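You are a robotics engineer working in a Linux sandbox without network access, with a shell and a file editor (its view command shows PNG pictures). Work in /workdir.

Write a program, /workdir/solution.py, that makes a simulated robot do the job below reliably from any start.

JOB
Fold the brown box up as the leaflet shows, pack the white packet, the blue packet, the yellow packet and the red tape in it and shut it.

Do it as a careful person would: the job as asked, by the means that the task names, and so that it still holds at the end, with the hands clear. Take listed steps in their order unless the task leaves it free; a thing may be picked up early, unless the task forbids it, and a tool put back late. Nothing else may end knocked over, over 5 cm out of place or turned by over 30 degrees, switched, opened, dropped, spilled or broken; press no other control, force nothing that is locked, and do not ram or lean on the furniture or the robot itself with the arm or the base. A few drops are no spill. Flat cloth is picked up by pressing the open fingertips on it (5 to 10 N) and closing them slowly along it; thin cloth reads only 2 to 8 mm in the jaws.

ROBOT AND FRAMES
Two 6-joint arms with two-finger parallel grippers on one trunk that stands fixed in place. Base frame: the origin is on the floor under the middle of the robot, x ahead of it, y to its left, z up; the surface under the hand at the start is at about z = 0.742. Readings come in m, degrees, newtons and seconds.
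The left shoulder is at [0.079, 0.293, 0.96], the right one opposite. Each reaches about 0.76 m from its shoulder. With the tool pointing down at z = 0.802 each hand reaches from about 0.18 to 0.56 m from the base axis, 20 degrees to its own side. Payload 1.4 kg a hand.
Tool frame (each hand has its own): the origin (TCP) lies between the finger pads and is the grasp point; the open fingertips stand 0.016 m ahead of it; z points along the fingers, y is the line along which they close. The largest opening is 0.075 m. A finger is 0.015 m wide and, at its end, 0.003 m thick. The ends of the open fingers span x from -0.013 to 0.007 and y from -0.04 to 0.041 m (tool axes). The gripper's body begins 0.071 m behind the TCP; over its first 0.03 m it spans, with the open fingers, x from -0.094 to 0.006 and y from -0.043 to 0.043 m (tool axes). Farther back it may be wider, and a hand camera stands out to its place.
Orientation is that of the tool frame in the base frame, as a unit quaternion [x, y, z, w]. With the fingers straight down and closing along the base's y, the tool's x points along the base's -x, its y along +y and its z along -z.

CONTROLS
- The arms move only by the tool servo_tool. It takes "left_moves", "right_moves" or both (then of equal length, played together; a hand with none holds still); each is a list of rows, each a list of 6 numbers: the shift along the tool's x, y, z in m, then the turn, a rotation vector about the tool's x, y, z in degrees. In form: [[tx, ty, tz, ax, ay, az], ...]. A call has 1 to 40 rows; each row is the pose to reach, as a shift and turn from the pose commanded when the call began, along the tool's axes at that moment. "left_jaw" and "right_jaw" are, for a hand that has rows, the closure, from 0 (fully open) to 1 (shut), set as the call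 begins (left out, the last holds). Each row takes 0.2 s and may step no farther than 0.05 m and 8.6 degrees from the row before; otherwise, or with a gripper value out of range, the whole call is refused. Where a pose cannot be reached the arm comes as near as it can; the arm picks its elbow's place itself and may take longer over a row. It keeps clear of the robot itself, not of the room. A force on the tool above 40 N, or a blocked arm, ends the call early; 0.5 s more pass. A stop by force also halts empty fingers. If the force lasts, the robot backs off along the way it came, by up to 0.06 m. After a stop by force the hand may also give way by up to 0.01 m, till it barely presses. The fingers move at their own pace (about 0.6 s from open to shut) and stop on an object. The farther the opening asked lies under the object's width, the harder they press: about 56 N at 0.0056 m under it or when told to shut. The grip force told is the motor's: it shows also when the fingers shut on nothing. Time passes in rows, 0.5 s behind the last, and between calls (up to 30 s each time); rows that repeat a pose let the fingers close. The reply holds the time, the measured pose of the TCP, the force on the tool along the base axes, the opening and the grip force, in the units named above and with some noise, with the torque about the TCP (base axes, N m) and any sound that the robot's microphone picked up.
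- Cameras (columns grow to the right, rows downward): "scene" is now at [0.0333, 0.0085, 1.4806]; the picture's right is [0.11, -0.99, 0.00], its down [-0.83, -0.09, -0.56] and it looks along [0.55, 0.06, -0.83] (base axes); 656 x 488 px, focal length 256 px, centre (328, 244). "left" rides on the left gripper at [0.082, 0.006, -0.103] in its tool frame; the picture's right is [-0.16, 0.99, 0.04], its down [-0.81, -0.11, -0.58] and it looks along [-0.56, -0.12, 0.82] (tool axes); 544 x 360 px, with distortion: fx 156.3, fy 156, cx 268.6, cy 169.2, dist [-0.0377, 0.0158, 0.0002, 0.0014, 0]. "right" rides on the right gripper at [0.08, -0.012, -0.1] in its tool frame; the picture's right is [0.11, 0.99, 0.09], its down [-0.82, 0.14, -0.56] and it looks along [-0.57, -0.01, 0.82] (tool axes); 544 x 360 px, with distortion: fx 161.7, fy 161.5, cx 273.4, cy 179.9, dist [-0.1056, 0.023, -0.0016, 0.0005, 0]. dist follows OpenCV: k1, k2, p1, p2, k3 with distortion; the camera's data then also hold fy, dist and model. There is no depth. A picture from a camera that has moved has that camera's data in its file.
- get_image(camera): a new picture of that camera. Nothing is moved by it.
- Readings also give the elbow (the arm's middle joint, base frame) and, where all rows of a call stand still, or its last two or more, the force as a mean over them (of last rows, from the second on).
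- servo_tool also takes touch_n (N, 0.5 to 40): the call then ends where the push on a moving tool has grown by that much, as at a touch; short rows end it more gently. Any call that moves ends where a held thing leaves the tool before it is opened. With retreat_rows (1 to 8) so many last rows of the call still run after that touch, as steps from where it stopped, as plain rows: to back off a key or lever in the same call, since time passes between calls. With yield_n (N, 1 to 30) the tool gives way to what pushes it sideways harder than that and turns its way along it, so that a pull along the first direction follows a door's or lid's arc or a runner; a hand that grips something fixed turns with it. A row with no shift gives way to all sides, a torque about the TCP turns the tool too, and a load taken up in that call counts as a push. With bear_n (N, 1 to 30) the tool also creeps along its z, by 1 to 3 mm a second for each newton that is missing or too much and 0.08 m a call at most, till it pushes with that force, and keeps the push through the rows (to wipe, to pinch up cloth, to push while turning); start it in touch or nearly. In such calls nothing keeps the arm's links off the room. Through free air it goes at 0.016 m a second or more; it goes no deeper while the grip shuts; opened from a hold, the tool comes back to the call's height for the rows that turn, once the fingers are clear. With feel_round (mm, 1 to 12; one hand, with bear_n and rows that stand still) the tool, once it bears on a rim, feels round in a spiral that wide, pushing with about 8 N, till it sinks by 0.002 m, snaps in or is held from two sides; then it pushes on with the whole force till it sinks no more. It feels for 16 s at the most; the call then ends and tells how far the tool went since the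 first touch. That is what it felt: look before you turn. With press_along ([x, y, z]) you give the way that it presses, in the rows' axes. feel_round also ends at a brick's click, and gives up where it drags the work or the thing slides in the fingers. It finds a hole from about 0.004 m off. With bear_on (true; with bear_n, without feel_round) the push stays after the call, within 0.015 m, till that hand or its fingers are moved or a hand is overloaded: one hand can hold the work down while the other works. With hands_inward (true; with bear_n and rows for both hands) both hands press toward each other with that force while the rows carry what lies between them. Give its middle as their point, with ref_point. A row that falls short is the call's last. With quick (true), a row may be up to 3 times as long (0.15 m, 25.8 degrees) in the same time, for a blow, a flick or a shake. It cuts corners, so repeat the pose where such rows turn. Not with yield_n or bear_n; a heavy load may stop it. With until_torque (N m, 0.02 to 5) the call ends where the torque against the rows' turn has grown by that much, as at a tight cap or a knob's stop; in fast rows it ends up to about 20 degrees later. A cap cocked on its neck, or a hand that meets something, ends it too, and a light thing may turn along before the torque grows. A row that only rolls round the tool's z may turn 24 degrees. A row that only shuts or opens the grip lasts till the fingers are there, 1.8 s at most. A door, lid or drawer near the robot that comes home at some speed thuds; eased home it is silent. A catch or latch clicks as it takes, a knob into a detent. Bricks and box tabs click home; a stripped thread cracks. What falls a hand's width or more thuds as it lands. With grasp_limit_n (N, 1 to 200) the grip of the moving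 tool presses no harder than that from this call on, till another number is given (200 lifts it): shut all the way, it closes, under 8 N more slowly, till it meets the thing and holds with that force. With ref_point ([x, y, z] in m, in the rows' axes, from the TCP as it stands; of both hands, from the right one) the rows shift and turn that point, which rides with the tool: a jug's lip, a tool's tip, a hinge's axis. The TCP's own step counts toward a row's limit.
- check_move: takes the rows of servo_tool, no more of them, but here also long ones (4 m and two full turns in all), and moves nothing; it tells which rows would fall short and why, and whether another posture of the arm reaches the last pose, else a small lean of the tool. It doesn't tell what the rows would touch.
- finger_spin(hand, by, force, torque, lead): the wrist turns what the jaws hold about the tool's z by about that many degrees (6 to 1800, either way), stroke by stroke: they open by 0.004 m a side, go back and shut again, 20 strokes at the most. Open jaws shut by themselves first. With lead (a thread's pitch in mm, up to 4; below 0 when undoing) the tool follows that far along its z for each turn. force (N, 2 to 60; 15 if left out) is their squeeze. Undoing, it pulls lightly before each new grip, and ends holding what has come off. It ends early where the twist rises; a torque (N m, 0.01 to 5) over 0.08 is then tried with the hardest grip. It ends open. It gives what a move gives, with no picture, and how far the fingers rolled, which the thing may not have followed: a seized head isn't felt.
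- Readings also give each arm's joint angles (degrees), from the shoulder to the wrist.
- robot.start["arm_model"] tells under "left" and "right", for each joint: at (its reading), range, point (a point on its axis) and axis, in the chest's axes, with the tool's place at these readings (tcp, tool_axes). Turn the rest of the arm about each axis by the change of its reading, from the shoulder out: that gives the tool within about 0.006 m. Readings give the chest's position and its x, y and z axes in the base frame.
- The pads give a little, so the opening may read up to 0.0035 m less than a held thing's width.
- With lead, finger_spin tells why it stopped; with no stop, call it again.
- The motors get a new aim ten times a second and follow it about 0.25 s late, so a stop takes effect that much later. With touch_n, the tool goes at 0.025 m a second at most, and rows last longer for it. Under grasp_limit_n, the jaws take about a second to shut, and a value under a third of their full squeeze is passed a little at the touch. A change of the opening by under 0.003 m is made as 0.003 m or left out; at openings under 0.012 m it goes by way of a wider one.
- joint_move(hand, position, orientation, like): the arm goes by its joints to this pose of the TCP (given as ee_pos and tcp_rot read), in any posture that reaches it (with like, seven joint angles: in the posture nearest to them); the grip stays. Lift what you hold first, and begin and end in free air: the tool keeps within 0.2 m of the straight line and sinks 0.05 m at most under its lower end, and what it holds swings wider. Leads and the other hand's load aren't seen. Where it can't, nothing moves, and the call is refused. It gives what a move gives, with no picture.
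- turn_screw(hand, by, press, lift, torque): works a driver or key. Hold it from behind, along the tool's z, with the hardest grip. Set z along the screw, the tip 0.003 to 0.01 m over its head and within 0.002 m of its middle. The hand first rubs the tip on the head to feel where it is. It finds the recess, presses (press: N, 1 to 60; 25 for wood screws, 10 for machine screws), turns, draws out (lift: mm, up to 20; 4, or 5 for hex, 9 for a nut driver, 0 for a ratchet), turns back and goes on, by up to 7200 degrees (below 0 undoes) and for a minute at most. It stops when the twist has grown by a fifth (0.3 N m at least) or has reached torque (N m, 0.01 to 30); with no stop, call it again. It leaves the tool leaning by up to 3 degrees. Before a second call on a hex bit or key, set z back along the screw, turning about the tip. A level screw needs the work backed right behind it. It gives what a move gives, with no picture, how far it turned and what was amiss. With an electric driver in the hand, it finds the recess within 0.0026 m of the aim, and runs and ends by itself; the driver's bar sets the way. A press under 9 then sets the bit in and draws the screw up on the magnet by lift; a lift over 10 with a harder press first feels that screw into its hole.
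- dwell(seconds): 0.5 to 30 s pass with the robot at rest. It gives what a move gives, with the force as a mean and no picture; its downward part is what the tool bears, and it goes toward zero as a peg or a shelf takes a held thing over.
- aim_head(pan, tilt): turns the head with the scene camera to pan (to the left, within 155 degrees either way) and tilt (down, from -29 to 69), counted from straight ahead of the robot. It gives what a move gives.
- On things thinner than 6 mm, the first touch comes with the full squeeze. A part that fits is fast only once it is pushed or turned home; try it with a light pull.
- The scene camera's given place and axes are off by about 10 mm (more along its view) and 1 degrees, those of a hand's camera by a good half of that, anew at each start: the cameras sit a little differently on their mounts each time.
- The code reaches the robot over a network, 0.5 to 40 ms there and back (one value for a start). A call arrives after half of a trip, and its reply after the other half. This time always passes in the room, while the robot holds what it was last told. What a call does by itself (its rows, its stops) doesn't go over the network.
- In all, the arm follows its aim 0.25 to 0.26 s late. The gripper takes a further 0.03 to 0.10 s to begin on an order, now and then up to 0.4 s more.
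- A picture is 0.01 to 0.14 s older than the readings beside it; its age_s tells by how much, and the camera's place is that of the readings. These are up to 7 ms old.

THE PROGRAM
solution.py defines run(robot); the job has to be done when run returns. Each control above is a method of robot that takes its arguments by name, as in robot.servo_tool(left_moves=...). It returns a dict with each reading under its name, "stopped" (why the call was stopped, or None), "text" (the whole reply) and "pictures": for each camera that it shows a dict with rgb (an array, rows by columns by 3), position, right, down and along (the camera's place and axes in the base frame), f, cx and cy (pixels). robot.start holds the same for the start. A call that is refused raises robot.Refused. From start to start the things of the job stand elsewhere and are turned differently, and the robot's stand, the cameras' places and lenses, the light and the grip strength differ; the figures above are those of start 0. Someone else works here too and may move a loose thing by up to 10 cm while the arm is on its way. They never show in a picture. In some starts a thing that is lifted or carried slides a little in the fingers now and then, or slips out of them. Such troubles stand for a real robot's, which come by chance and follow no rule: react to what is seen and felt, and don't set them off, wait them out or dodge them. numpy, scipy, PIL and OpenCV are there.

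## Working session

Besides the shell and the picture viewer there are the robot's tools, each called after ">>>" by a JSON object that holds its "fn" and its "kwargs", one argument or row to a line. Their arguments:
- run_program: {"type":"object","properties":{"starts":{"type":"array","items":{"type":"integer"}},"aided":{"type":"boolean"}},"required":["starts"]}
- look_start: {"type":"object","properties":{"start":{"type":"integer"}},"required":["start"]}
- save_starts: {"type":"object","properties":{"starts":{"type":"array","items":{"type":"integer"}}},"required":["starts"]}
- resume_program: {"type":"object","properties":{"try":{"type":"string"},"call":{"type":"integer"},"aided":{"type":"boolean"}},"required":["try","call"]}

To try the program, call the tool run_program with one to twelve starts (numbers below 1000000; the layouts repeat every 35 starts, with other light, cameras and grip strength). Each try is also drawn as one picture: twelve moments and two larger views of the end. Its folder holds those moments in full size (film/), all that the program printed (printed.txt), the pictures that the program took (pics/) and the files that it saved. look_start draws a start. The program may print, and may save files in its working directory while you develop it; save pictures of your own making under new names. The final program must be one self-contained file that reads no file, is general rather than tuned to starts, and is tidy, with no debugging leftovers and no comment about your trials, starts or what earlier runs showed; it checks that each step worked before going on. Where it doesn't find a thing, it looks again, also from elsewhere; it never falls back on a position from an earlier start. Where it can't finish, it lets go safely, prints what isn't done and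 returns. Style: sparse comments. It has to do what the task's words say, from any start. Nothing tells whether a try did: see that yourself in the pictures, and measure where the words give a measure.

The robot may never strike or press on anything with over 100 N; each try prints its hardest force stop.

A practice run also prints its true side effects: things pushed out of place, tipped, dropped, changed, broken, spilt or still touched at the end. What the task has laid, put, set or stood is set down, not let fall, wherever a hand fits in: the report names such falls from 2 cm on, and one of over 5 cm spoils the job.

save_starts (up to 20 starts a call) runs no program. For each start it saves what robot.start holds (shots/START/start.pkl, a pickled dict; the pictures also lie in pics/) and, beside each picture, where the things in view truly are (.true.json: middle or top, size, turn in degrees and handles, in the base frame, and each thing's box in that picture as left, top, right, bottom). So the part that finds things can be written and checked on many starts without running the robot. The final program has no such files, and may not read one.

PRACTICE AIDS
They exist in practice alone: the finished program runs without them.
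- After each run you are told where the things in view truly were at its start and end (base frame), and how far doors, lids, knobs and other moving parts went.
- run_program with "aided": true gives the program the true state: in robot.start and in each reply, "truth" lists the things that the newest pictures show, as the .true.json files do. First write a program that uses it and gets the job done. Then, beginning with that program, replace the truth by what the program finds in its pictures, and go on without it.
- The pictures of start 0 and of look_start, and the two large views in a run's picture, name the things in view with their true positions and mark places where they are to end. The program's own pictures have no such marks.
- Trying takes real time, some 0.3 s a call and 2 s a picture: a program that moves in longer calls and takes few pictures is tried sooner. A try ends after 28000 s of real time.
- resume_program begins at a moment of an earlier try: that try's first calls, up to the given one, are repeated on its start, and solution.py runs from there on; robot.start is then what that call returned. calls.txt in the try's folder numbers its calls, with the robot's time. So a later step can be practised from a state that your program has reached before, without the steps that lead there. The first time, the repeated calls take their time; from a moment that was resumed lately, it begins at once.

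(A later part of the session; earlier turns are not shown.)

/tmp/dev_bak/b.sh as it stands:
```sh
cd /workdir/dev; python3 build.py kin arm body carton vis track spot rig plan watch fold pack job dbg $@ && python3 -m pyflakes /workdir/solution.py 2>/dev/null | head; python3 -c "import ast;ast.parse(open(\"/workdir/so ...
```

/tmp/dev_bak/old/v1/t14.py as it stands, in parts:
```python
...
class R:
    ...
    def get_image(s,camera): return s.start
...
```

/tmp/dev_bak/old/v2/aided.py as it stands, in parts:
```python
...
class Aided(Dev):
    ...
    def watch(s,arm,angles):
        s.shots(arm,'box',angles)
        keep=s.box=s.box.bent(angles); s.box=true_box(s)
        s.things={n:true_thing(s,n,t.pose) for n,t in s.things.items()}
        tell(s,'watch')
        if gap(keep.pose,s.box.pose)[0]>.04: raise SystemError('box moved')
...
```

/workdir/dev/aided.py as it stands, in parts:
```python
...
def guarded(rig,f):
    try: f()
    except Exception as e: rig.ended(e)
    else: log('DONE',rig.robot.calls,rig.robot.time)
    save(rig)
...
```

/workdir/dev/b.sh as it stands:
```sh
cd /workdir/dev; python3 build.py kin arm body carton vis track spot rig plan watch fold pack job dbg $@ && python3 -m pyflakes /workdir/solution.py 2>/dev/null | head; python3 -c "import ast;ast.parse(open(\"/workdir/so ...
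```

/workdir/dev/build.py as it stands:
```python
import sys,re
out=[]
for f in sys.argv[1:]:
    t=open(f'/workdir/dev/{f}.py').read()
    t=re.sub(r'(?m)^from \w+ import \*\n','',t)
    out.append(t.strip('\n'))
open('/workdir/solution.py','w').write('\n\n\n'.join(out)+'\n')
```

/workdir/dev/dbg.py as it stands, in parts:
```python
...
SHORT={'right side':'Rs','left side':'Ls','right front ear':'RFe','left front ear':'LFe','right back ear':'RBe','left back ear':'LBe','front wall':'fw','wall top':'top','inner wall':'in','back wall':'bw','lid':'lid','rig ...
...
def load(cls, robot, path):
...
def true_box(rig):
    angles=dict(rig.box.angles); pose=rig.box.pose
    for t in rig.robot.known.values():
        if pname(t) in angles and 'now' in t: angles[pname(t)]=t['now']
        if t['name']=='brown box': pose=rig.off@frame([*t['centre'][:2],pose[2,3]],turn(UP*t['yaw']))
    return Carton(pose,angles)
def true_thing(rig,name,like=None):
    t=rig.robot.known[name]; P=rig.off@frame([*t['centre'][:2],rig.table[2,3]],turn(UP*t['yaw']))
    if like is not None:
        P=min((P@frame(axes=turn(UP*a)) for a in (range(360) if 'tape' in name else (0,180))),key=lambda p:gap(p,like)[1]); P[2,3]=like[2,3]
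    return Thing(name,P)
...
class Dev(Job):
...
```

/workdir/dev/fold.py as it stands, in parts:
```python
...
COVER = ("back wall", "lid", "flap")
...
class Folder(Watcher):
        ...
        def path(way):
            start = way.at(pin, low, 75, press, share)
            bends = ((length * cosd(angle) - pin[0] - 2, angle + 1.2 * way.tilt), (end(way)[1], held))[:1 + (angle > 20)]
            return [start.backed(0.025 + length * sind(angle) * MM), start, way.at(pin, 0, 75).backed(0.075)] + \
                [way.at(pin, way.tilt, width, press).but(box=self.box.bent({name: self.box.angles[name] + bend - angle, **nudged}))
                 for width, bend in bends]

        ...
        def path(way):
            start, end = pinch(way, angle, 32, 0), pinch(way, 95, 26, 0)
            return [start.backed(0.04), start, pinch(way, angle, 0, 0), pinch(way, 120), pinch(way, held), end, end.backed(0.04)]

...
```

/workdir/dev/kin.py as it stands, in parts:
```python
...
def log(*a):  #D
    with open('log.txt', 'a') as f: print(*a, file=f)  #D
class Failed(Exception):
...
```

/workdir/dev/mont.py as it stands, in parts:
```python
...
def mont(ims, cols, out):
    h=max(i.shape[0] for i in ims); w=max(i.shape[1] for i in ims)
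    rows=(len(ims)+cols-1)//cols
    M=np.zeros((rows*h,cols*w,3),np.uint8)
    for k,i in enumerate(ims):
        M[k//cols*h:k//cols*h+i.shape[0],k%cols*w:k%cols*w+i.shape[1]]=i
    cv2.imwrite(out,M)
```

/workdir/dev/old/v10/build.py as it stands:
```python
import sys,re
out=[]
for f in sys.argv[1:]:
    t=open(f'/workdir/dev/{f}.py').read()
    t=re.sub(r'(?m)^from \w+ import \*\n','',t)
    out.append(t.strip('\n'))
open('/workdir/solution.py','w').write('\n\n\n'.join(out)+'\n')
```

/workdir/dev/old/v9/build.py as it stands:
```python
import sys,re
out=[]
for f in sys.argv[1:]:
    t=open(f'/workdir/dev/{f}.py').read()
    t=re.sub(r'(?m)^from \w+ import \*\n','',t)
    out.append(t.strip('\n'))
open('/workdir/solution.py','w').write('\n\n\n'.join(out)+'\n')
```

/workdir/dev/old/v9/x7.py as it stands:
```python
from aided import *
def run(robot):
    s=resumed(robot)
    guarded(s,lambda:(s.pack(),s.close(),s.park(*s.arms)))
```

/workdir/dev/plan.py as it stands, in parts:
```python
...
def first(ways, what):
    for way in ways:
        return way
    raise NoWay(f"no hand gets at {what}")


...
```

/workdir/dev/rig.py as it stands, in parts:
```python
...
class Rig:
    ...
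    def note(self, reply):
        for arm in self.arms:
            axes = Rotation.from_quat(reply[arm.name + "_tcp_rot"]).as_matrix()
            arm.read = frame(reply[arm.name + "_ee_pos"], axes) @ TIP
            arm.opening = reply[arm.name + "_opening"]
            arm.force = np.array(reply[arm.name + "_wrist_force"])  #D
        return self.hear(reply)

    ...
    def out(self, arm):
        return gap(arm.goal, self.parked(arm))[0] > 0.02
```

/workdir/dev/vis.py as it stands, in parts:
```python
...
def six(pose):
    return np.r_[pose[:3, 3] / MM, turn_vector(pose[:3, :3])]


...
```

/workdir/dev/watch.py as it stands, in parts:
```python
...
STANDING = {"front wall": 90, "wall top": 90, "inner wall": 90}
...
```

View /workdir/runs/121_start736/film.png

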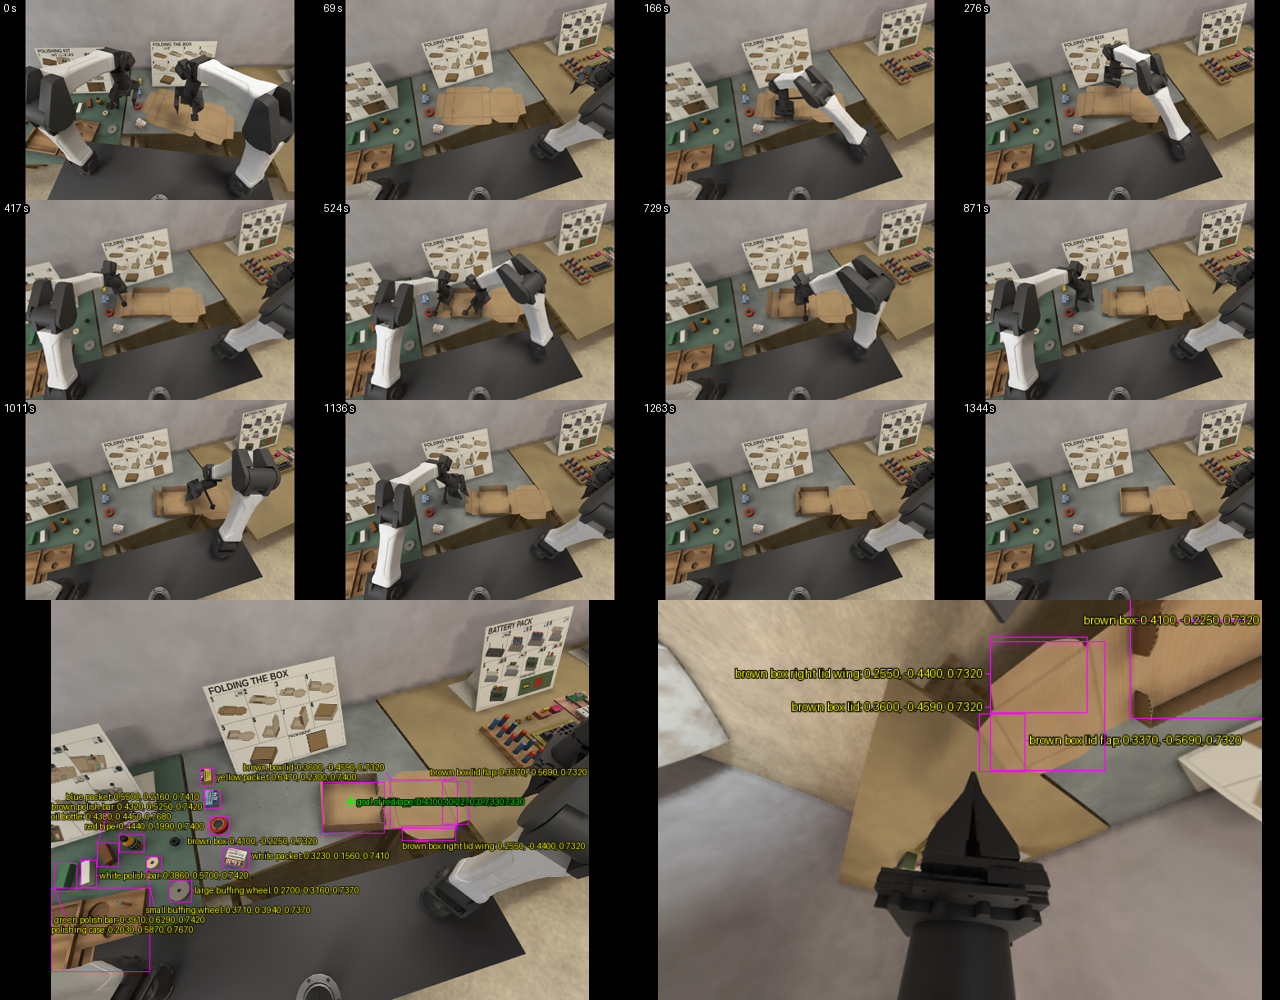

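```bash
cd /workdir/runs/121_start736; ls; ls pics | wc -l; head -3 calls.txt | cut -c1-250; grep -n -i "click\|stopp" calls.txt | cut -c1-200 | head -20; cat ../../dev/dbg.py; cat ../../dev/x2.py; cat ../../dev/blind.txt
```

```text
calls.txt
film
film.png
pics
printed.txt
solution.py
186
1 0.9 s joint_move
2 2.5 s joint_move
3 3.5 s joint_move
from job import *
import pickle, os, re, time
np.set_printoptions(precision=1, suppress=True, linewidth=220)
SHORT={'right side':'Rs','left side':'Ls','right front ear':'RFe','left front ear':'LFe','right back ear':'RBe','left back ear':'LBe','front wall':'fw','wall top':'top','inner wall':'in','back wall':'bw','lid':'lid','right wing':'Rw','left wing':'Lw','flap':'flap'}
def pname(t): return t['name'][10:].replace('lid ','')
class Spy:
    fine=False
    def __init__(self, robot, calls=0):
        self.r, self.calls, self.start, self.Refused, self.truth = robot, calls, robot.start, robot.Refused, robot.start.get('truth')
        self.known={t['name']:t for t in self.truth or []}; self.age={}
    def __getattr__(self, name):
        def call(**k):
            self.calls += 1
            reply = getattr(self.r, name)(**k)
            if k.get('camera')=='scene' and os.getcwd().split('start')[-1] in open('/workdir/dev/blind.txt').read().split(): reply['pictures']['scene']['rgb']=np.clip(np.asarray(reply['pictures']['scene']['rgb'])*5.,0,255)
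            self.truth = reply.get('truth'); self.reply={k:v for k,v in reply.items() if k!='pictures'}; self.time=reply.get('time_s',0)
            self.known.update({t['name']:t for t in self.truth or []}); self.age.update({t['name']:self.calls for t in self.truth or []})
            extra = [l[:150] for l in reply['text'].split('\n') if not re.match(r'(left|right)(_| joints)|time_s|chest|head|taken|stops so far|stopped in', l)]
            if extra or reply['stopped']: log('  #', self.calls, name, (reply['stopped'] or '')[:120], extra)
            return reply
        return call
    def moved(self,*a): pass
    def state(self):
        out = []
        for t in self.truth or []:
            if t['name'] == 'brown box': out.insert(0, "box%.0f,%.0f/%.0f"%(*np.array(t['centre'][:2])*1000,t['yaw'])+('/T%.0f'%t['tilt'] if t['tilt']>1 else ''))
            elif pname(t) in SHORT and 'now' in t: out.append(f"{SHORT[pname(t)]}={t['now']:.{int(Spy.fine and pname(t) in STANDING)}f}")
            elif t['name'] in SIZES: out.append(t['name'][0].upper()+"=%.0f,%.0f,%.0f/%.0f"%(*np.array(t['centre'])*1000,t['yaw'])+('/T%.0f'%t['tilt'] if t.get('tilt',0)>2 else ''))
        return ' '.join(out[:1] + sorted(o for o in out[1:]))
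def state_of(rig):
    d={k: v for k, v in rig.__dict__.items() if k not in ('arms','left','right','robot','views')}
    d['lenses']={k:pack_view(v,0) for k,v in rig.lenses.items()}; d.pop('fault',0); d['box']=(rig.box.pose,rig.box.angles); d['things']={n:(t.pose,t.size) for n,t in rig.things.items()}
    return rig.robot.calls,d,[dict(a.__dict__) for a in rig.arms],rig.robot.known
def save(rig, name=None):
    if rig.box is None: return
    os.makedirs('st',exist_ok=True); pickle.dump(state_of(rig), open(f'st/{name or rig.robot.calls}.pkl', 'wb'))
def load(cls, robot, path):
    f='/workdir/runs/' + path.replace('/','/st/') + '.pkl'
    if os.path.exists(f): calls, d, arms, known = pickle.load(open(f, 'rb'))
    else: r=pickle.load(open(f.replace('/st/','/rec/'),'rb')); calls, d, arms, known = r['state']; d['box']=r.get('fit',d['box'])
    rig = cls.__new__(cls); rig.head_sees=True; rig.__dict__.update(d); rig.arms = []
    if robot: rig.robot = Spy(robot, calls); rig.robot.known={**known,**rig.robot.known}
    for a in arms:
        arm = Arm.__new__(Arm); arm.__dict__.update(a); rig.arms.append(arm)
    rig.left, rig.right = rig.arms
    rig.lenses={k:unpack_view(v) for k,v in d.get('lenses',{}).items()}; rig.box=Carton(*rig.box); rig.things={n:Thing(n,*v) for n,v in rig.things.items()}
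    return rig
LAST=set()
def tell(rig, what, *arms):
    global LAST
    B = invert(rig.box.pose); f=lambda v:','.join(f'{x:.0f}' for x in v)
    now=[w for w in rig.robot.state().replace('=-0','=0').split()]
    new=[w for w in now if w not in LAST and not (w.endswith('=0') and not any(l.startswith(w[:-1]) for l in LAST))]
    LAST={l for l in LAST if '=' in l and not any(l.split('=')[0]==w.split('=')[0] for w in now)}|set(now)
    log(f'  {rig.robot.calls} {what}:', *[f"{a.name[0]} {f(apply(B, a.pose[:3,3])*1000)} e{f(B[:3,:3]@(a.pose-a.goal)[:3,3]*1000)} F{f(B[:3,:3]@a.force)}"+(f" o{a.opening*1000:.1f}" if a.opening>.0005 else '') for a in arms], '|', *new)
def true_box(rig):
    angles=dict(rig.box.angles); pose=rig.box.pose
    for t in rig.robot.known.values():
        if pname(t) in angles and 'now' in t: angles[pname(t)]=t['now']
        if t['name']=='brown box': pose=rig.off@frame([*t['centre'][:2],pose[2,3]],turn(UP*t['yaw']))
    return Carton(pose,angles)
def true_thing(rig,name,like=None):
    t=rig.robot.known[name]; P=rig.off@frame([*t['centre'][:2],rig.table[2,3]],turn(UP*t['yaw']))
    if like is not None:
        P=min((P@frame(axes=turn(UP*a)) for a in (range(360) if 'tape' in name else (0,180))),key=lambda p:gap(p,like)[1]); P[2,3]=like[2,3]
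    return Thing(name,P)
def describe(w):
    return w.arm.name[0]+str(tuple(round(float(x)) for x in (*getattr(w,'dbg',()),*(getattr(w,k) for k in ('along','flip','lean','tilt') if hasattr(w,k))))).replace(' ','')+'%.1f'%w.ease
class Dev(Job):
    quiet=(); snaps=()
    def snap(self,*cams):
        os.makedirs('my',exist_ok=True)
        for c in cams or ('scene','left','right'):
            im=np.asarray(self.robot.get_image(camera=c)['pictures'][c]['rgb'])[...,::-1]; cv2.imwrite(f'my/{self.robot.calls%1000:03d}_{c}.png',im)
    def say(self,w,way):
        if w in self.snaps: self.snap(*self.snaps[w].split())
        if w in self.quiet: return
        if isinstance(way,Arm): return tell(self,w,way)
        a=way.arm; f=apply(invert(true_box(self).pose@invert(self.box.pose)@way.hinge if self.robot.truth else way.hinge)@a.pose,[[0,a.opening/2,0],[0,-a.opening/2,0]])[:,1:]*1000
        tell(self,w+" "+','.join('%.0f'%x for x in f[np.argsort(f[:,0])].ravel()),a)
    def planned(self,move,args,ways):
        WHYS.clear()
        if self.robot.calls: save(self)
        log(f'{self.robot.calls} {move.__name__}',*[a if isinstance(a,(str,int,float)) else getattr(a,'__name__','') for a in args],*map(describe,ways if isinstance(ways,tuple) else [ways]),*([six(args[0][-1])[[0,1,5]]] if move.__name__=='drag' else []))
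    def ended(self,e):
        import traceback
        log('END',self.robot.calls,repr(e),WHYS,[(f.name,f.lineno) for f in traceback.extract_tb(e.__traceback__)][-5:]); self.fault=e
    def watched(self,fit,evidence,expected,names,fixed,unsure):
        r=self.robot; b=fit.box; out=f'  {r.calls} see{len(evidence)} {fit.agreed:.2f}'
        shift=six(invert(expected.pose)@b.pose)[[0,1,5]]
        if np.abs(shift).max()>6: out+=' moved%.0f,%.0f/%.0f'%tuple(shift)
        T=None
        if r.truth:
            if not hasattr(self,'off'): t=r.known['brown box']; self.off=b.pose@invert(frame([*t['centre'][:2],b.pose[2,3]],turn(UP*t['yaw'])))
            T=true_box(self); e=six(invert(T.pose)@b.pose)[[0,1,5]]; fresh={pname(t) for t in r.truth}|{pname({'name':k}) for k,c in r.age.items() if c>r.calls-3}
            if np.abs(e*[1,1,2]).max()>4: out+=' POSE!%.0f,%.0f/%.0f'%tuple(e)
        for n in NAMES[1:]:
            bad=T and n in fresh and abs(T.angles[n]-b.angles[n])>8 and n not in fixed
            if n in fit.leads or bad: out+=f' {SHORT[n]}={b.angles[n]:.0f}'+(f'/{T.angles[n]:.0f}' if T and n in fresh else '')+'!'*bool(bad)+(f'?{fit.doubt(n):.0f}' if n in unsure else '')
        log(out); self.record('box',evidence,dict(angles=expected.angles,names=names,fixed=fixed,fit=(b.pose,b.angles)))
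    def record(self,kind,evidence,more):
        os.makedirs('rec',exist_ok=True)
        pickle.dump(dict(kind=kind,views=[pack_view(e.view) for e in evidence],state=state_of(self),age=dict(self.robot.age),**more),open(f'rec/{self.robot.calls}.pkl','wb'))
    def spotted(self,name,find,seen):
        r=self.robot; e=np.zeros(3)
        if r.truth and hasattr(self,'off') and name in self.things and r.age.get(name,0)>r.calls-3: e=six(invert(true_thing(self,name,self.things[name].pose).pose)@self.things[name].pose)[[0,1,5]]
        if np.abs(e).max()>7 or find.shown>.5 and find.fit<.6: log(f'  {r.calls} spot {name[0]} {seen} fit {find.fit:.2f} shown {find.shown:.1f} col {find.colour:.2f}',e)
    def census(self):
        if self.robot.truth and not hasattr(self,'off'): t=self.robot.known['brown box']; self.off=self.box.pose@invert(frame([*t['centre'][:2],self.box.pose[2,3]],turn(UP*t['yaw'])))
        c=self.robot.calls; missing=Job.census(self)
        if missing or self.robot.calls>c+4: log('  census',self.robot.calls-c,missing)
        return missing
    def sightings(self,evidence):
        if evidence and not os.path.exists(f'rec/{self.robot.calls}.pkl'): self.record('thing',evidence,{})
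        return Job.sightings(self,evidence)
def pack_view(v,k=1): return dict(rgb=cv2.imencode('.png',(k*v.rgb).astype(np.uint8))[1],focal=v.focal,centre=v.centre,dist=v.dist,given=v.given,pose=v.pose,arm=getattr(v.arm,'name',v.arm),angles=v.angles,hidden=np.packbits(v.hidden))
def unpack_view(d):
    v=View.__new__(View); v.__dict__.update(d); v.rgb=(v.rgb if v.rgb.ndim==3 else cv2.imdecode(v.rgb,1)).astype(np.float32); v.hidden=np.unpackbits(v.hidden).reshape(v.rgb.shape[:2]); return v
from aided import *
def run(robot):
    rig=Dev(Spy(robot)); rig.quiet=QUIET
    guarded(rig,rig.work)
none
```

```bash
cd /workdir/runs/121_start736; grep -n "get_image\|dwell" calls.txt | awk -F: '{print $2}' | awk '$2>480 {printf "%s:%d:%s ", $1,$2,substr($4,1,1) substr($5,1,12)}' | cut -c1-3000; echo; ls pics | grep png | tail -62 | tr '\n' ' '; cat ../../dev/mont.py; cat ../../dev/aided.py
```

```text
233:486:d 237:496:g 238:496:g 249:531:d 253:541:g 254:541:g 268:575:g 269:575:g 271:578:g 282:611:d 286:620:g 287:620:g 296:646:d 300:652:g 301:652:g 356:729:g 357:729:g 360:737:g 407:811:g 408:812:g 411:819:g 413:828:g 423:865:d 427:871:g 428:871:g 439:899:d 443:906:g 444:906:g 452:932:d 456:938:g 457:938:g 505:1010:g 506:1010:g 509:1021:g 511:1032:g 513:1044:g 524:1094:d 528:1100:g 529:1100:g 540:1128:d 544:1136:g 545:1136:g 555:1162:d 559:1170:g 560:1170:g 566:1195:d 570:1201:g 571:1201:g 605:1248:g 606:1248:g 607:1248:g 611:1263:g 613:1272:g 654:1337:g 655:1337:g 

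141_scene.png 155_right.png 156_scene.png 168_right.png 169_scene.png 171_right.png 187_right.png 188_scene.png 190_right.png 210_right.png 211_scene.png 227_right.png 228_scene.png 230_right.png 246_left.png 247_scene.png 262_left.png 263_scene.png 275_right.png 276_scene.png 292_right.png 293_scene.png 308_left.png 309_scene.png 311_left.png 327_left.png 328_scene.png 341_left.png 342_scene.png 399_right.png 400_scene.png 403_right.png 452_right.png 453_scene.png 456_right.png 458_right.png 473_left.png 474_scene.png 489_left.png 490_scene.png 502_left.png 503_scene.png 552_right.png 553_scene.png 556_right.png 558_right.png 560_right.png 576_left.png 577_scene.png 592_left.png 593_scene.png 607_left.png 608_scene.png 618_left.png 619_scene.png 653_left.png 654_right.png 655_scene.png 659_scene.png 661_left.png 703_right.png 704_scene.png import sys, cv2, numpy as np
def mont(ims, cols, out):
    h=max(i.shape[0] for i in ims); w=max(i.shape[1] for i in ims)
    rows=(len(ims)+cols-1)//cols
    M=np.zeros((rows*h,cols*w,3),np.uint8)
    for k,i in enumerate(ims):
        M[k//cols*h:k//cols*h+i.shape[0],k%cols*w:k%cols*w+i.shape[1]]=i
    cv2.imwrite(out,M)
from dbg import *
QUIET=('tilt','press','close','start','squeeze','stand','pinched','dragged','break','over','lift')
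def guarded(rig,f):
    try: f()
    except Exception as e: rig.ended(e)
    else: log('DONE',rig.robot.calls,rig.robot.time)
    save(rig)
def resumed(robot,cls=Dev):
    name=open('/workdir/dev/resume.txt').read().split()
    for n in name:
        rig=load(cls,robot,n); rig.quiet=(); rig.snaps=()
        if all(np.linalg.norm((a.read@invert(TIP))[:3,3]-robot.start[a.name+'_ee_pos'])<.0015 for a in rig.arms) and n.split('/')[0][3:]==os.path.basename(os.getcwd())[3:] or len(name)==1: return rig
```

```bash
cd /workdir/dev; bash b.sh aided x2; cd ../runs/121_start736/pics; rm -f /workdir/view/a.png; python3 - <<'EOF'
import sys; sys.path.insert(0,'/workdir/dev')
import cv2; from mont import mont
fs='341_left 399_right 403_right 452_right 456_right 458_right'.split()
ims=[cv2.imread(f+'.png') for f in fs]
for f,i in zip(fs,ims): cv2.putText(i,f,(4,20),0,.7,(0,255,255),2)
mont(ims,2,'/workdir/view/a.png')
EOF
```

```text
(no output)
```

View /workdir/view/a.png

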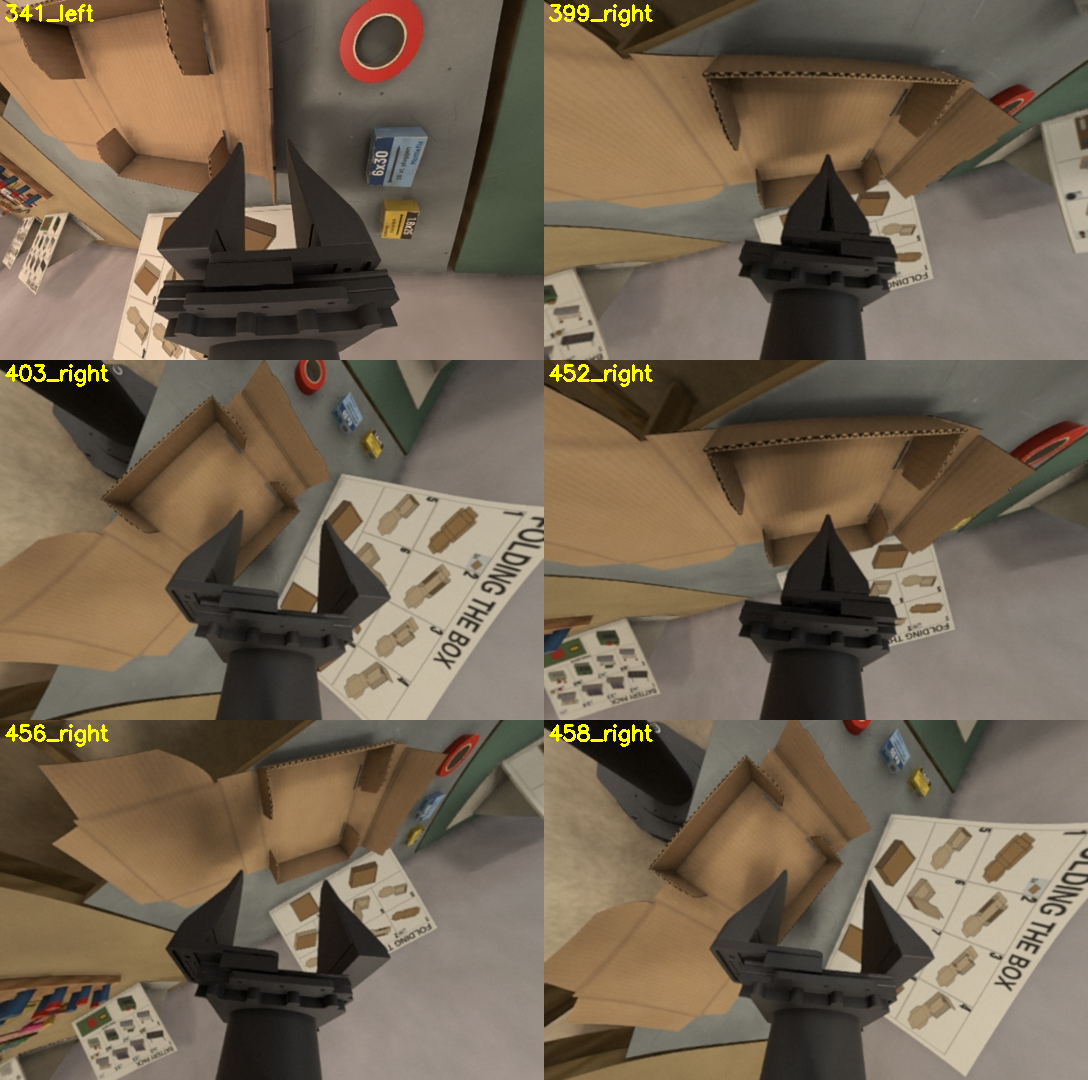

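>>> {"fn": "run_program", "kwargs": {
  "starts": [736,751],
  "aided": true
}}

```text
start 736: the program ran to its end; ended at 1413 s after 681 calls; force stops 0; side effects: none; picture: runs/122_start736/film.png
truly, at the start (base frame, m): brown box middle [0.445, -0.046, 0.732], turned 166.0 degrees; white packet middle [0.323, 0.156, 0.741], turned 63.0 degrees; brown box inside top [0.444, -0.047, 0.733], turned 166.0 degrees; blue packet middle [0.55, 0.216, 0.741], turned 174.0 degrees; yellow packet middle [0.647, 0.23, 0.74], turned -1.0 degrees; red tape middle [0.444, 0.199, 0.74], turned 42.0 degrees; brown box right back ear middle [0.302, -0.136, 0.732], turned to 0.0 degrees (shut 90.0, open 0.0); brown box right side middle [0.331, -0.018, 0.732], turned to 0.0 degrees (shut 90.0, open 0.0); brown box right front ear middle [0.36, 0.101, 0.732], turned to -0.0 degrees (shut 90.0, open 0.0); brown box back wall middle [0.416, -0.164, 0.732], turned to -0.0 degrees (shut 90.0, open 0.0); large buffing wheel middle [0.27, 0.316, 0.737], turned -61.0 degrees; knurled nut middle [0.423, 0.333, 0.738], turned 130.0 degrees; brown box inner wall middle [0.487, 0.129, 0.732], turned to -0.0 degrees (shut 90.0, open 0.0); brown box right lid wing middle [0.283, -0.256, 0.732], turned to 0.0 degrees (shut 90.0, open 0.0); brown box wall top middle [0.481, 0.101, 0.732], turned to -0.0 degrees (shut 90.0, open 0.0); small buffing wheel middle [0.371, 0.394, 0.737], turned -57.0 degrees
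truly, at the end (base frame, m): brown box middle [0.423, -0.017, 0.732], turned 174.0 degrees; polishing case middle [0.203, 0.587, 0.767], turned -92.0 degrees; white polish bar middle [0.386, 0.57, 0.742], turned -81.0 degrees; small buffing wheel middle [0.371, 0.394, 0.737], turned -57.0 degrees; large buffing wheel middle [0.27, 0.316, 0.737], turned -61.0 degrees; green polish bar middle [0.391, 0.629, 0.742], turned -93.0 degrees; oil bottle middle [0.438, 0.445, 0.768], turned -35.0 degrees; brown polish bar middle [0.432, 0.525, 0.742], turned -63.0 degrees; knurled nut middle [0.423, 0.333, 0.738], turned 130.0 degrees
truly, parts that move: brown box right back ear turns from 90 (shut) to 0 (open) degrees: 0 at the start, -23.3 to 148.9 on the way, 89.5 at the end; brown box right side turns from 90 (shut) to 0 (open) degrees: 0 at the start, 0 to 146.3 on the way, 90 at the end; brown box right front ear turns from 90 (shut) to 0 (open) degrees: -0 at the start, -23 to 149.6 on the way, 89.6 at the end; brown box back wall turns from 90 (shut) to 0 (open) degrees: -0 at the start, -0.2 to 90.5 on the way, 87.7 at the end; brown box inner wall turns from 90 (shut) to 0 (open) degrees: -0 at the start, -0 to 104.4 on the way, 85 at the end; brown box right lid wing turns from 90 (shut) to 0 (open) degrees: 0 at the start, 0 to 158.2 on the way, 92.8 at the end; brown box wall top turns from 90 (shut) to 0 (open) degrees: -0 at the start, -0 to 98.2 on the way, 94.3 at the end; brown box lid turns from 90 (shut) to 0 (open) degrees: 0 at the start, -3.6 to 94.4 on the way, 94.4 at the end

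start 751: the program ran to its end; ended at 1881 s after 884 calls; force stops 1, the hardest at 40 N; side effects: none; picture: runs/122_start751/film.png
truly, at the start (base frame, m): brown box middle [0.315, -0.138, 0.736], turned 146.0 degrees; white packet middle [0.426, 0.205, 0.746], turned -108.0 degrees; brown box inside top [0.314, -0.14, 0.738], turned 146.0 degrees; blue packet middle [0.469, 0.127, 0.745], turned -112.0 degrees; yellow packet middle [0.369, 0.112, 0.745], turned 29.0 degrees; red tape middle [0.547, 0.008, 0.744], turned 51.0 degrees; brown box right front ear middle [0.287, 0.029, 0.736], turned to -0.0 degrees (shut 90.0, open 0.0); brown box inner wall middle [0.416, 0.01, 0.736], turned to 0.0 degrees (shut 90.0, open 0.0); brown box right side middle [0.218, -0.072, 0.736], turned to 0.0 degrees (shut 90.0, open 0.0); brown box back wall middle [0.246, -0.239, 0.736], turned to -0.0 degrees (shut 90.0, open 0.0); brown box wall top middle [0.4, -0.014, 0.736], turned to -0.0 degrees (shut 90.0, open 0.0); brown box left side middle [0.411, -0.204, 0.736], turned to 0.0 degrees (shut 90.0, open 0.0); brown box front wall middle [0.384, -0.037, 0.736], turned to -0.0 degrees (shut 90.0, open 0.0); brown box right back ear middle [0.149, -0.173, 0.736], turned to 0.0 degrees (shut 90.0, open 0.0); brown box left back ear middle [0.343, -0.305, 0.736], turned to 0.0 degrees (shut 90.0, open 0.0); large buffing wheel middle [0.475, 0.294, 0.742], turned -151.0 degrees
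truly, at the end (base frame, m): medium buffing wheel middle [0.418, 0.386, 0.742], turned -97.0 degrees; box leaflet middle [0.516, -0.335, 0.868], turned -128.0 degrees; large buffing wheel middle [0.475, 0.294, 0.742], turned -151.0 degrees
truly, parts that move: brown box right front ear turns from 90 (shut) to 0 (open) degrees: -0 at the start, -23.5 to 151.3 on the way, 89.6 at the end; brown box inner wall turns from 90 (shut) to 0 (open) degrees: 0 at the start, 0 to 107.2 on the way, 85.6 at the end; brown box right side turns from 90 (shut) to 0 (open) degrees: 0 at the start, 0 to 146.4 on the way, 90.2 at the end; brown box back wall turns from 90 (shut) to 0 (open) degrees: -0 at the start, -0.2 to 90.5 on the way, 87.7 at the end; brown box wall top turns from 90 (shut) to 0 (open) degrees: -0 at the start, -0.2 to 97.4 on the way, 93.8 at the end; brown box left side turns from 90 (shut) to 0 (open) degrees: 0 at the start, 0 to 144.2 on the way, 89.6 at the end; brown box front wall turns from 90 (shut) to 0 (open) degrees: -0 at the start, -0.1 to 90.5 on the way, 89.5 at the end; brown box right back ear turns from 90 (shut) to 0 (open) degrees: 0 at the start, -23.8 to 160.2 on the way, 89.5 at the end
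```

```bash
cd /workdir/dev; cat x7.py; sed -n '/raise_front/,/lock_front/p' ../runs/122_start736/printed.txt | cut -c1-170 | head -50; ls ../runs/122_start736; grep -n "def log" -A4 *.py | head -8
```

```text
from aided import *
N=[0]
class Twice(Dev):
    def do(s,*a,**k):
        N[0]+=1
        if N[0]>3: raise Failed('enough')
        return Dev.do(s,*a,**k)
def run(robot):
    s=resumed(robot,Twice); s.quiet=('both',)
    guarded(s,lambda:(s.close(),s.park(*s.arms)))
calls.txt
film
film.png
log.txt
pics
printed.txt
rec
solution.py
st
kin.py:21:def log(*a):  #D
kin.py-22-    with open('log.txt', 'a') as f: print(*a, file=f)  #D
kin.py-23-class Failed(Exception):
kin.py-24-    pass
kin.py-25-
```

```bash
cd /workdir/dev; sed -n '/stroke inner/,/stroke left wing/p' ../runs/122_start736/log.txt | cut -c1-150 | head -40; ls ../runs/122_start736/st | sort -n | tr '\n' ' '; sed -n '/def crease_top/,/def squeeze_front/p' fold.py | grep -o "say([^)]*)"
```

```text
228 stroke inner wall 50 l(0,0,-12,26)1.0
  237 held -8,4,44,30: l -0,-169,17 e-0,-6,1 F1,-3,24 o57.3 | box440,-44/167 LBe=90 RBe=88 in=21 top=16
  243 see2 0.83 in=11/7?9
  245 see3 0.82 in=10/7
245 stroke inner wall 50 l(0,0,-12,26)1.0
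  251 held -9,4,42,30: l -2,-167,17 e-2,-5,2 F-0,-2,23 o56.5 | box441,-41/167 in=27 top=17
  257 see2 0.83 in=20/12!?7
  259 see3 0.81 in=17/12
259 raise_front l(0,0,0,-36)1.0 r(15,-45,0)1.0
  268 under 84,21,109,3: l -1,-192,12 e0,1,-1 F1,0,0 o30.4 | box440,-42/167 in=12 top=5
  269 under 51,34,91,3: l 3,-167,19 e3,9,1 F-2,-0,-1 o50.5 | fw=2 in=13 top=6
  271 held -29,112,12,83: l 1,-88,97 e1,2,-7 F-0,-1,-1 o50.5 | fw=71 in=19 top=12
  276 see2 0.77 fw=42/39
276 crease_top l(0,0,0,5)1.0
  278 around 22,42,45,23: l -1,-130,33 e-1,-0,0 F-0,-1,1 o30.4 | fw=39 in=13 top=6
  279 clamp 34,33,36,32: l -1,-128,33 e-1,-1,-2 F0,0,0 o2.4 | box439,-45/167 fw=42 in=3
  280 flat 47,5,49,2: l 0,-141,3 e0,3,2 F-1,0,27 o3.2 | box438,-44/167 fw=3 in=2 top=43
  281 bend 48,2,51,2: l 0,-141,2 e0,6,-1 F4,-1,20 o2.7 | box438,-46/167 fw=0 in=0 top=95
  282 held 49,2,52,2: l 0,-142,2 e0,5,-1 F1,0,21 o2.4 | top=94
  283 back 52,3,54,2: l -1,-148,2 e-1,-2,-0 F-6,1,3 o2.2 | box438,-42/167 in=4 top=74
  287 see2 0.85 fw=6/10 top=61/54 in=3/6
287 roll_front l(-25,0,0,-46)1.0 r(30,-45,0)1.0
  308 roll -26,68,1,42: l 23,-83,55 e-2,0,2 F-2,-2,0 o37.6 | box438,-44/167 LFe=95 RFe=99 Rs=80 fw=90 in=8 top=53
  309 roll -31,62,0,40: l 23,-80,51 e-2,2,1 F-1,-1,2 o37.6 | LFe=99 Ls=84 RFe=103 Rs=83 fw=91 in=13 top=61
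  310 roll -32,59,3,44: l 23,-81,52 e-2,1,3 F1,-1,4 o37.6 | in=17 top=62
  311 roll -32,51,4,40: l 23,-82,45 e-2,1,1 F1,-1,6 o37.6 | LFe=98 Ls=87 Rs=88 in=20 top=75
  312 roll -32,49,5,42: l 23,-82,45 e-2,1,7 F2,-2,7 o37.6 | Ls=88 Rs=89 in=22 top=77
  313 roll -36,30,1,29: l 25,-78,30 e-0,5,-3 F2,-0,4 o37.6 | LFe=93 Ls=90 RFe=93 Rs=91 in=28 top=98
  314 roll -36,23,2,23: l 24,-79,23 e-1,4,0 F0,0,5 o37.6 | LFe=92 RFe=92 fw=90 in=35
  315 roll -35,12,2,12: l 24,-79,12 e-1,4,-1 F-1,0,3 o37.6 | in=45
  316 more -35,12,2,12: l 24,-79,12 e-1,4,-1 F-2,2,2 o37.6 | LFe=91 RFe=91 in=46
  317 squeezed -7,11,2,11: l 25,-93,11 e0,-0,-1 F1,1,0 o8.5 | LFe=90 Ls=89 RFe=90 Rs=89 in=104 top=76
  318 eased -6,11,3,11: l 25,-94,11 e-0,-1,3 F2,0,7 o9.2 | top=77
  319 eased -6,11,3,11: l 25,-94,11 e-0,-1,3 F2,0,9 o9.2 |
  # 320 servo_tool  ['heard: click, click']
  320 eased -6,10,3,10: l 25,-94,10 e-0,-1,2 F1,-1,8 o9.3 | in=100 top=81
  321 eased -6,10,3,10: l 25,-94,10 e-0,-1,2 F2,-0,8 o9.3 |
  323 open -17,9,14,9: l 25,-94,9 e0,-1,3 F1,-1,2 o30.3 | in=98
  329 see2 0.76
329 lock_front 0 l(-5,0,90)1.0
42.pkl 56.pkl 71.pkl 84.pkl 99.pkl 112.pkl 130.pkl 142.pkl 157.pkl 172.pkl 184.pkl 198.pkl 211.pkl 228.pkl 245.pkl 259.pkl 276.pkl 287.pkl 329.pkl 341.pkl 349.pkl 366.pkl 384.pkl 404.pkl 418.pkl 431.pkl 446.pkl 463.pkl 479.pkl 496.pkl 511.pkl 525.pkl 550.pkl 566.pkl 585.pkl 605.pkl 621.pkl 638.pkl 681.pkl say('around', way)
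say('clamp', way)
say('flat', way)
say('bend', way)
say('held', way)
say('back', way)
say('lift', way)
say('roll', way)
say('more', way)
```

```bash
cd /workdir/dev; cat > x8.py <<'EOF'
from aided import *
N=[0]
class Few(Dev):
    def do(s,*a,**k):
        N[0]+=1
        if N[0]>s.most: raise Failed('enough')
        return Dev.do(s,*a,**k)
def run(robot):
    name,most,what=open('/workdir/dev/resume.txt').read().split()[:3]
    s=load(Few,robot,name); s.quiet=('eased','both','open'); s.snaps=(); s.most=int(most)
    s.note(robot.start)
    for a in s.arms: a.aim=a.read; a.push=np.zeros(6); a.goal=a.pose
    s.robot.get_image(camera='scene')
    for a in s.arms:
        if s.out(a): s.robot.get_image(camera=a.name)
    s.box=true_box(s); s.things={n:true_thing(s,n) for n in s.things}
    log({SHORT[n]:round(a) for n,a in s.box.angles.items() if n in SHORT},six(s.box.pose))
    s.watch({n:s.box.angles[n] for n in (STANDING if what=='front' else COVER)})
    guarded(s,getattr(s,what))
EOF
echo 122_start736/287 1 front > resume.txt; bash b.sh aided x8
```

```text
(no output)
```

>>> {"fn": "resume_program", "kwargs": {
  "try": "121_start736",
  "call": 301,
  "aided": true
}}

```text
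start 736: the program ran to its end; ended at 745 s after 61 calls; force stops 1, the hardest at 40 N; side effects: none; picture: runs/123_start736/film.png
truly, at the start (base frame, m): brown box middle [0.445, -0.046, 0.732], turned 166.0 degrees; white packet middle [0.323, 0.156, 0.741], turned 63.0 degrees; brown box inside top [0.444, -0.047, 0.733], turned 166.0 degrees; blue packet middle [0.55, 0.216, 0.741], turned 174.0 degrees; yellow packet middle [0.647, 0.23, 0.74], turned -1.0 degrees; red tape middle [0.444, 0.199, 0.74], turned 42.0 degrees; brown box right back ear middle [0.302, -0.136, 0.732], turned to 0.0 degrees (shut 90.0, open 0.0); brown box right side middle [0.331, -0.018, 0.732], turned to 0.0 degrees (shut 90.0, open 0.0); brown box right front ear middle [0.36, 0.101, 0.732], turned to -0.0 degrees (shut 90.0, open 0.0); brown box back wall middle [0.416, -0.164, 0.732], turned to -0.0 degrees (shut 90.0, open 0.0); large buffing wheel middle [0.27, 0.316, 0.737], turned -61.0 degrees; knurled nut middle [0.423, 0.333, 0.738], turned 130.0 degrees; brown box inner wall middle [0.487, 0.129, 0.732], turned to -0.0 degrees (shut 90.0, open 0.0); brown box right lid wing middle [0.283, -0.256, 0.732], turned to 0.0 degrees (shut 90.0, open 0.0); brown box wall top middle [0.481, 0.101, 0.732], turned to -0.0 degrees (shut 90.0, open 0.0); small buffing wheel middle [0.371, 0.394, 0.737], turned -57.0 degrees
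truly, at the end (base frame, m): brown box middle [0.435, -0.075, 0.732], turned 166.0 degrees; white packet middle [0.323, 0.156, 0.741], turned 63.0 degrees; brown box inside top [0.435, -0.077, 0.733], turned 166.0 degrees; blue packet middle [0.55, 0.216, 0.741], turned 174.0 degrees; yellow packet middle [0.647, 0.23, 0.74], turned -1.0 degrees; red tape middle [0.444, 0.199, 0.74], turned 42.0 degrees; brown box left side middle [0.529, -0.099, 0.757], turned to 78.6 degrees (shut 90.0, open 0.0); brown box left front ear middle [0.524, -0.001, 0.762], turned to 88.3 degrees (shut 90.0, open 0.0); brown box inner wall middle [0.47, 0.061, 0.799], turned to 0.1 degrees (shut 90.0, open 0.0); brown box left back ear middle [0.478, -0.182, 0.762], turned to 92.0 degrees (shut 90.0, open 0.0); brown box wall top middle [0.468, 0.054, 0.771], turned to 29.4 degrees (shut 90.0, open 0.0); brown box front wall middle [0.463, 0.036, 0.75], turned to 45.2 degrees (shut 90.0, open 0.0); brown box right front ear middle [0.392, 0.033, 0.763], turned to 88.5 degrees (shut 90.0, open 0.0); brown box right side middle [0.341, -0.051, 0.757], turned to 77.8 degrees (shut 90.0, open 0.0); brown box right back ear middle [0.345, -0.149, 0.763], turned to 89.2 degrees (shut 90.0, open 0.0); brown box back wall middle [0.405, -0.194, 0.732], turned to 0.0 degrees (shut 90.0, open 0.0)
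truly, parts that move: brown box right back ear turns from 90 (shut) to 0 (open) degrees: 0 at the start, -17.9 to 151.9 on the way, 89.2 at the end; brown box right side turns from 90 (shut) to 0 (open) degrees: 0 at the start, 0 to 144.1 on the way, 77.8 at the end; brown box right front ear turns from 90 (shut) to 0 (open) degrees: -0 at the start, -17.6 to 149.9 on the way, 88.5 at the end; brown box back wall turns from 90 (shut) to 0 (open) degrees: -0 at the start, -0.2 to 0.2 on the way, 0 at the end; brown box inner wall turns from 90 (shut) to 0 (open) degrees: -0 at the start, -1.5 to 18.9 on the way, 0.1 at the end; brown box right lid wing turns from 90 (shut) to 0 (open) degrees: 0 at the start, 0 to 0 on the way, 0 at the end; brown box wall top turns from 90 (shut) to 0 (open) degrees: -0 at the start, -0 to 87.7 on the way, 29.4 at the end; brown box lid turns from 90 (shut) to 0 (open) degrees: 0 at the start, -0.1 to 0.2 on the way, 0.1 at the end
```

```bash
cd /workdir/runs; cut -c1-170 123_*/log.txt
```

```text
{'fw': 10, 'top': 50, 'in': 5, 'bw': 0, 'lid': 0, 'flap': 0, 'Rs': 78, 'RFe': 88, 'RBe': 89, 'Rw': 0, 'Ls': 79, 'LFe': 88, 'LBe': 92, 'Lw': 0} [437.7 -47.3 731.7   0.    
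  291 see2 0.83 fw=11/10 top=47/50 in=9/5
291 roll_front l(-25,0,0,-46)1.0 r(30,-45,0)1.0
  300 lift -6,59,46,5: l 25,-115,32 e-0,0,2 F-1,-0,0 o75.0 | box441,-47/166 B=550,216,741/174 LBe=92 LFe=88 Ls=79 R=444,199,740/42 RBe=89 RFe=88 Rs=78 W=323,156,741/63 Y=
  301 lift -8,66,43,12: l 25,-113,39 e0,-2,-1 F-6,-1,-3 o75.0 | fw=18
  303 lift -14,73,38,20: l 26,-107,46 e1,-2,-2 F-0,-1,-2 o75.0 | fw=30
  304 lift -21,82,31,28: l 25,-100,55 e0,-2,-1 F-1,-1,-1 o75.0 | fw=43
  305 lift -27,85,26,31: l 25,-95,58 e0,-4,-3 F-1,-3,-1 o75.0 | fw=50
  307 lift -35,88,18,35: l 25,-87,62 e0,-4,-2 F2,-4,-1 o75.0 | fw=62
  308 lift -45,92,8,39: l 26,-77,66 e1,-2,-0 F1,-3,0 o75.0 | fw=78
  309 lift -43,90,6,40: l 26,-77,65 e1,-0,1 F2,-3,-0 o69.1 | fw=82
  310 lift -40,87,4,41: l 25,-77,64 e-0,2,3 F-4,-3,0 o63.3 | LFe=91 RFe=92 fw=85 top=49
  # 311 servo_tool stopped in row 1 (left hand): the held thing left the tool; the commanded pose is now the measured one []
  314 lift -6,84,34,42: l 25,-80,63 e-0,1,4 F-2,-6,5 o58.0 | box434,-75/167 LFe=88 RFe=88 fw=44 top=57
  315 lift 3,74,39,37: l 25,-87,56 e-0,-4,-2 F1,-4,5 o51.2 | fw=37 top=58
  316 lift 7,69,39,37: l 24,-88,53 e-1,-3,-2 F2,-5,5 o45.1 | box434,-76/167
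  # 317 servo_tool stopped in row 3 (left hand): the held thing left the tool; the commanded pose is now the measured one []
  318 roll 7,70,33,44: l 25,-83,57 e-0,-0,4 F1,-5,4 o36.7 | box433,-77/167 fw=48 in=2 top=44
  319 roll 7,62,37,41: l 25,-85,51 e-0,-3,1 F-2,-4,3 o36.6 | fw=41 in=4 top=51
  320 roll 7,50,41,36: l 25,-88,43 e0,-6,-5 F1,-3,2 o36.7 | fw=35
  321 roll 13,33,49,24: l 25,-95,29 e0,-12,-16 F2,-3,2 o36.7 | fw=20 in=6 top=52
  322 roll 4,21,40,16: l 31,-86,19 e6,-3,-20 F1,-1,0 o36.6 | fw=35 top=50
  323 roll 3,17,40,17: l 30,-85,17 e5,-2,-16 F2,-2,1 o36.6 | fw=40
  324 roll 5,10,42,11: l 29,-87,10 e4,-4,-13 F-1,0,1 o36.6 | fw=36 top=53
  325 roll 6,7,43,8: l 30,-88,8 e5,-5,-5 F2,-3,2 o36.7 | fw=34 top=56
  329 more 4,10,40,11: l 28,-86,10 e3,-2,-3 F5,-3,1 o36.7 | fw=39 top=51
  330 squeezed 5,31,7,31: l 21,-73,31 e-4,20,19 F-1,2,5 o2.2 | box435,-75/166 fw=85 in=-1 top=4
  343 see2 0.42 POSE!-2,-30/-0 fw=13/45! top=106/29! in=26/0!
  346 see3 0.45 POSE!-2,-30/-0 fw=80/45! top=109/29! in=40/0! RFe=82/88?8 RBe=0/89!
  348 see4 0.78 moved-3,30/-0 fw=43/45 top=33/29 in=-2/0
END 348 Failed('enough') {} [('guarded', 2573), ('front', 2340), ('do', 2588)]
```

```bash
cd /workdir/runs; python3 - <<'EOF'
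import glob,re
n=0
for f in sorted(glob.glob('*/log.txt'),key=lambda f:int(f.split('_')[0])):
    if int(f.split('_')[0])<95: continue
    L=open(f).read().split('\n'); cur=None
    for l in L:
        if re.match(r'\d+ \w+|DONE|END',l):
            if cur:
                n+=1; t='\n'.join(cur)
                if 'held thing' in t or 'jams' in t or 'etback' in t:
                    ys=[int(y) for y in re.findall(r'box\d+,(-?\d+)',t)]; first=re.search(r'(\d+) roll ',t)
                    print(f[:13],prev[-32:],[int(c)-int(first[1]) if first else c for c in re.findall(r'# (\d+) .*held thing',t)],ys and max(ys)-min(ys),'jam'*('jams' in t),'click'*('click' in t))
            cur=[l] if ' roll_front' in l else None
            if cur: prev=last
        elif cur: cur.append(l)
        if ' see' in l: last=l
print(n)
EOF
echo 122_start736/287 2 front > ../dev/resume.txt
```

```text
Traceback (most recent call last):
  File "<stdin>", line 14, in <module>
NameError: name 'last' is not defined. Did you mean: 'list'?
```

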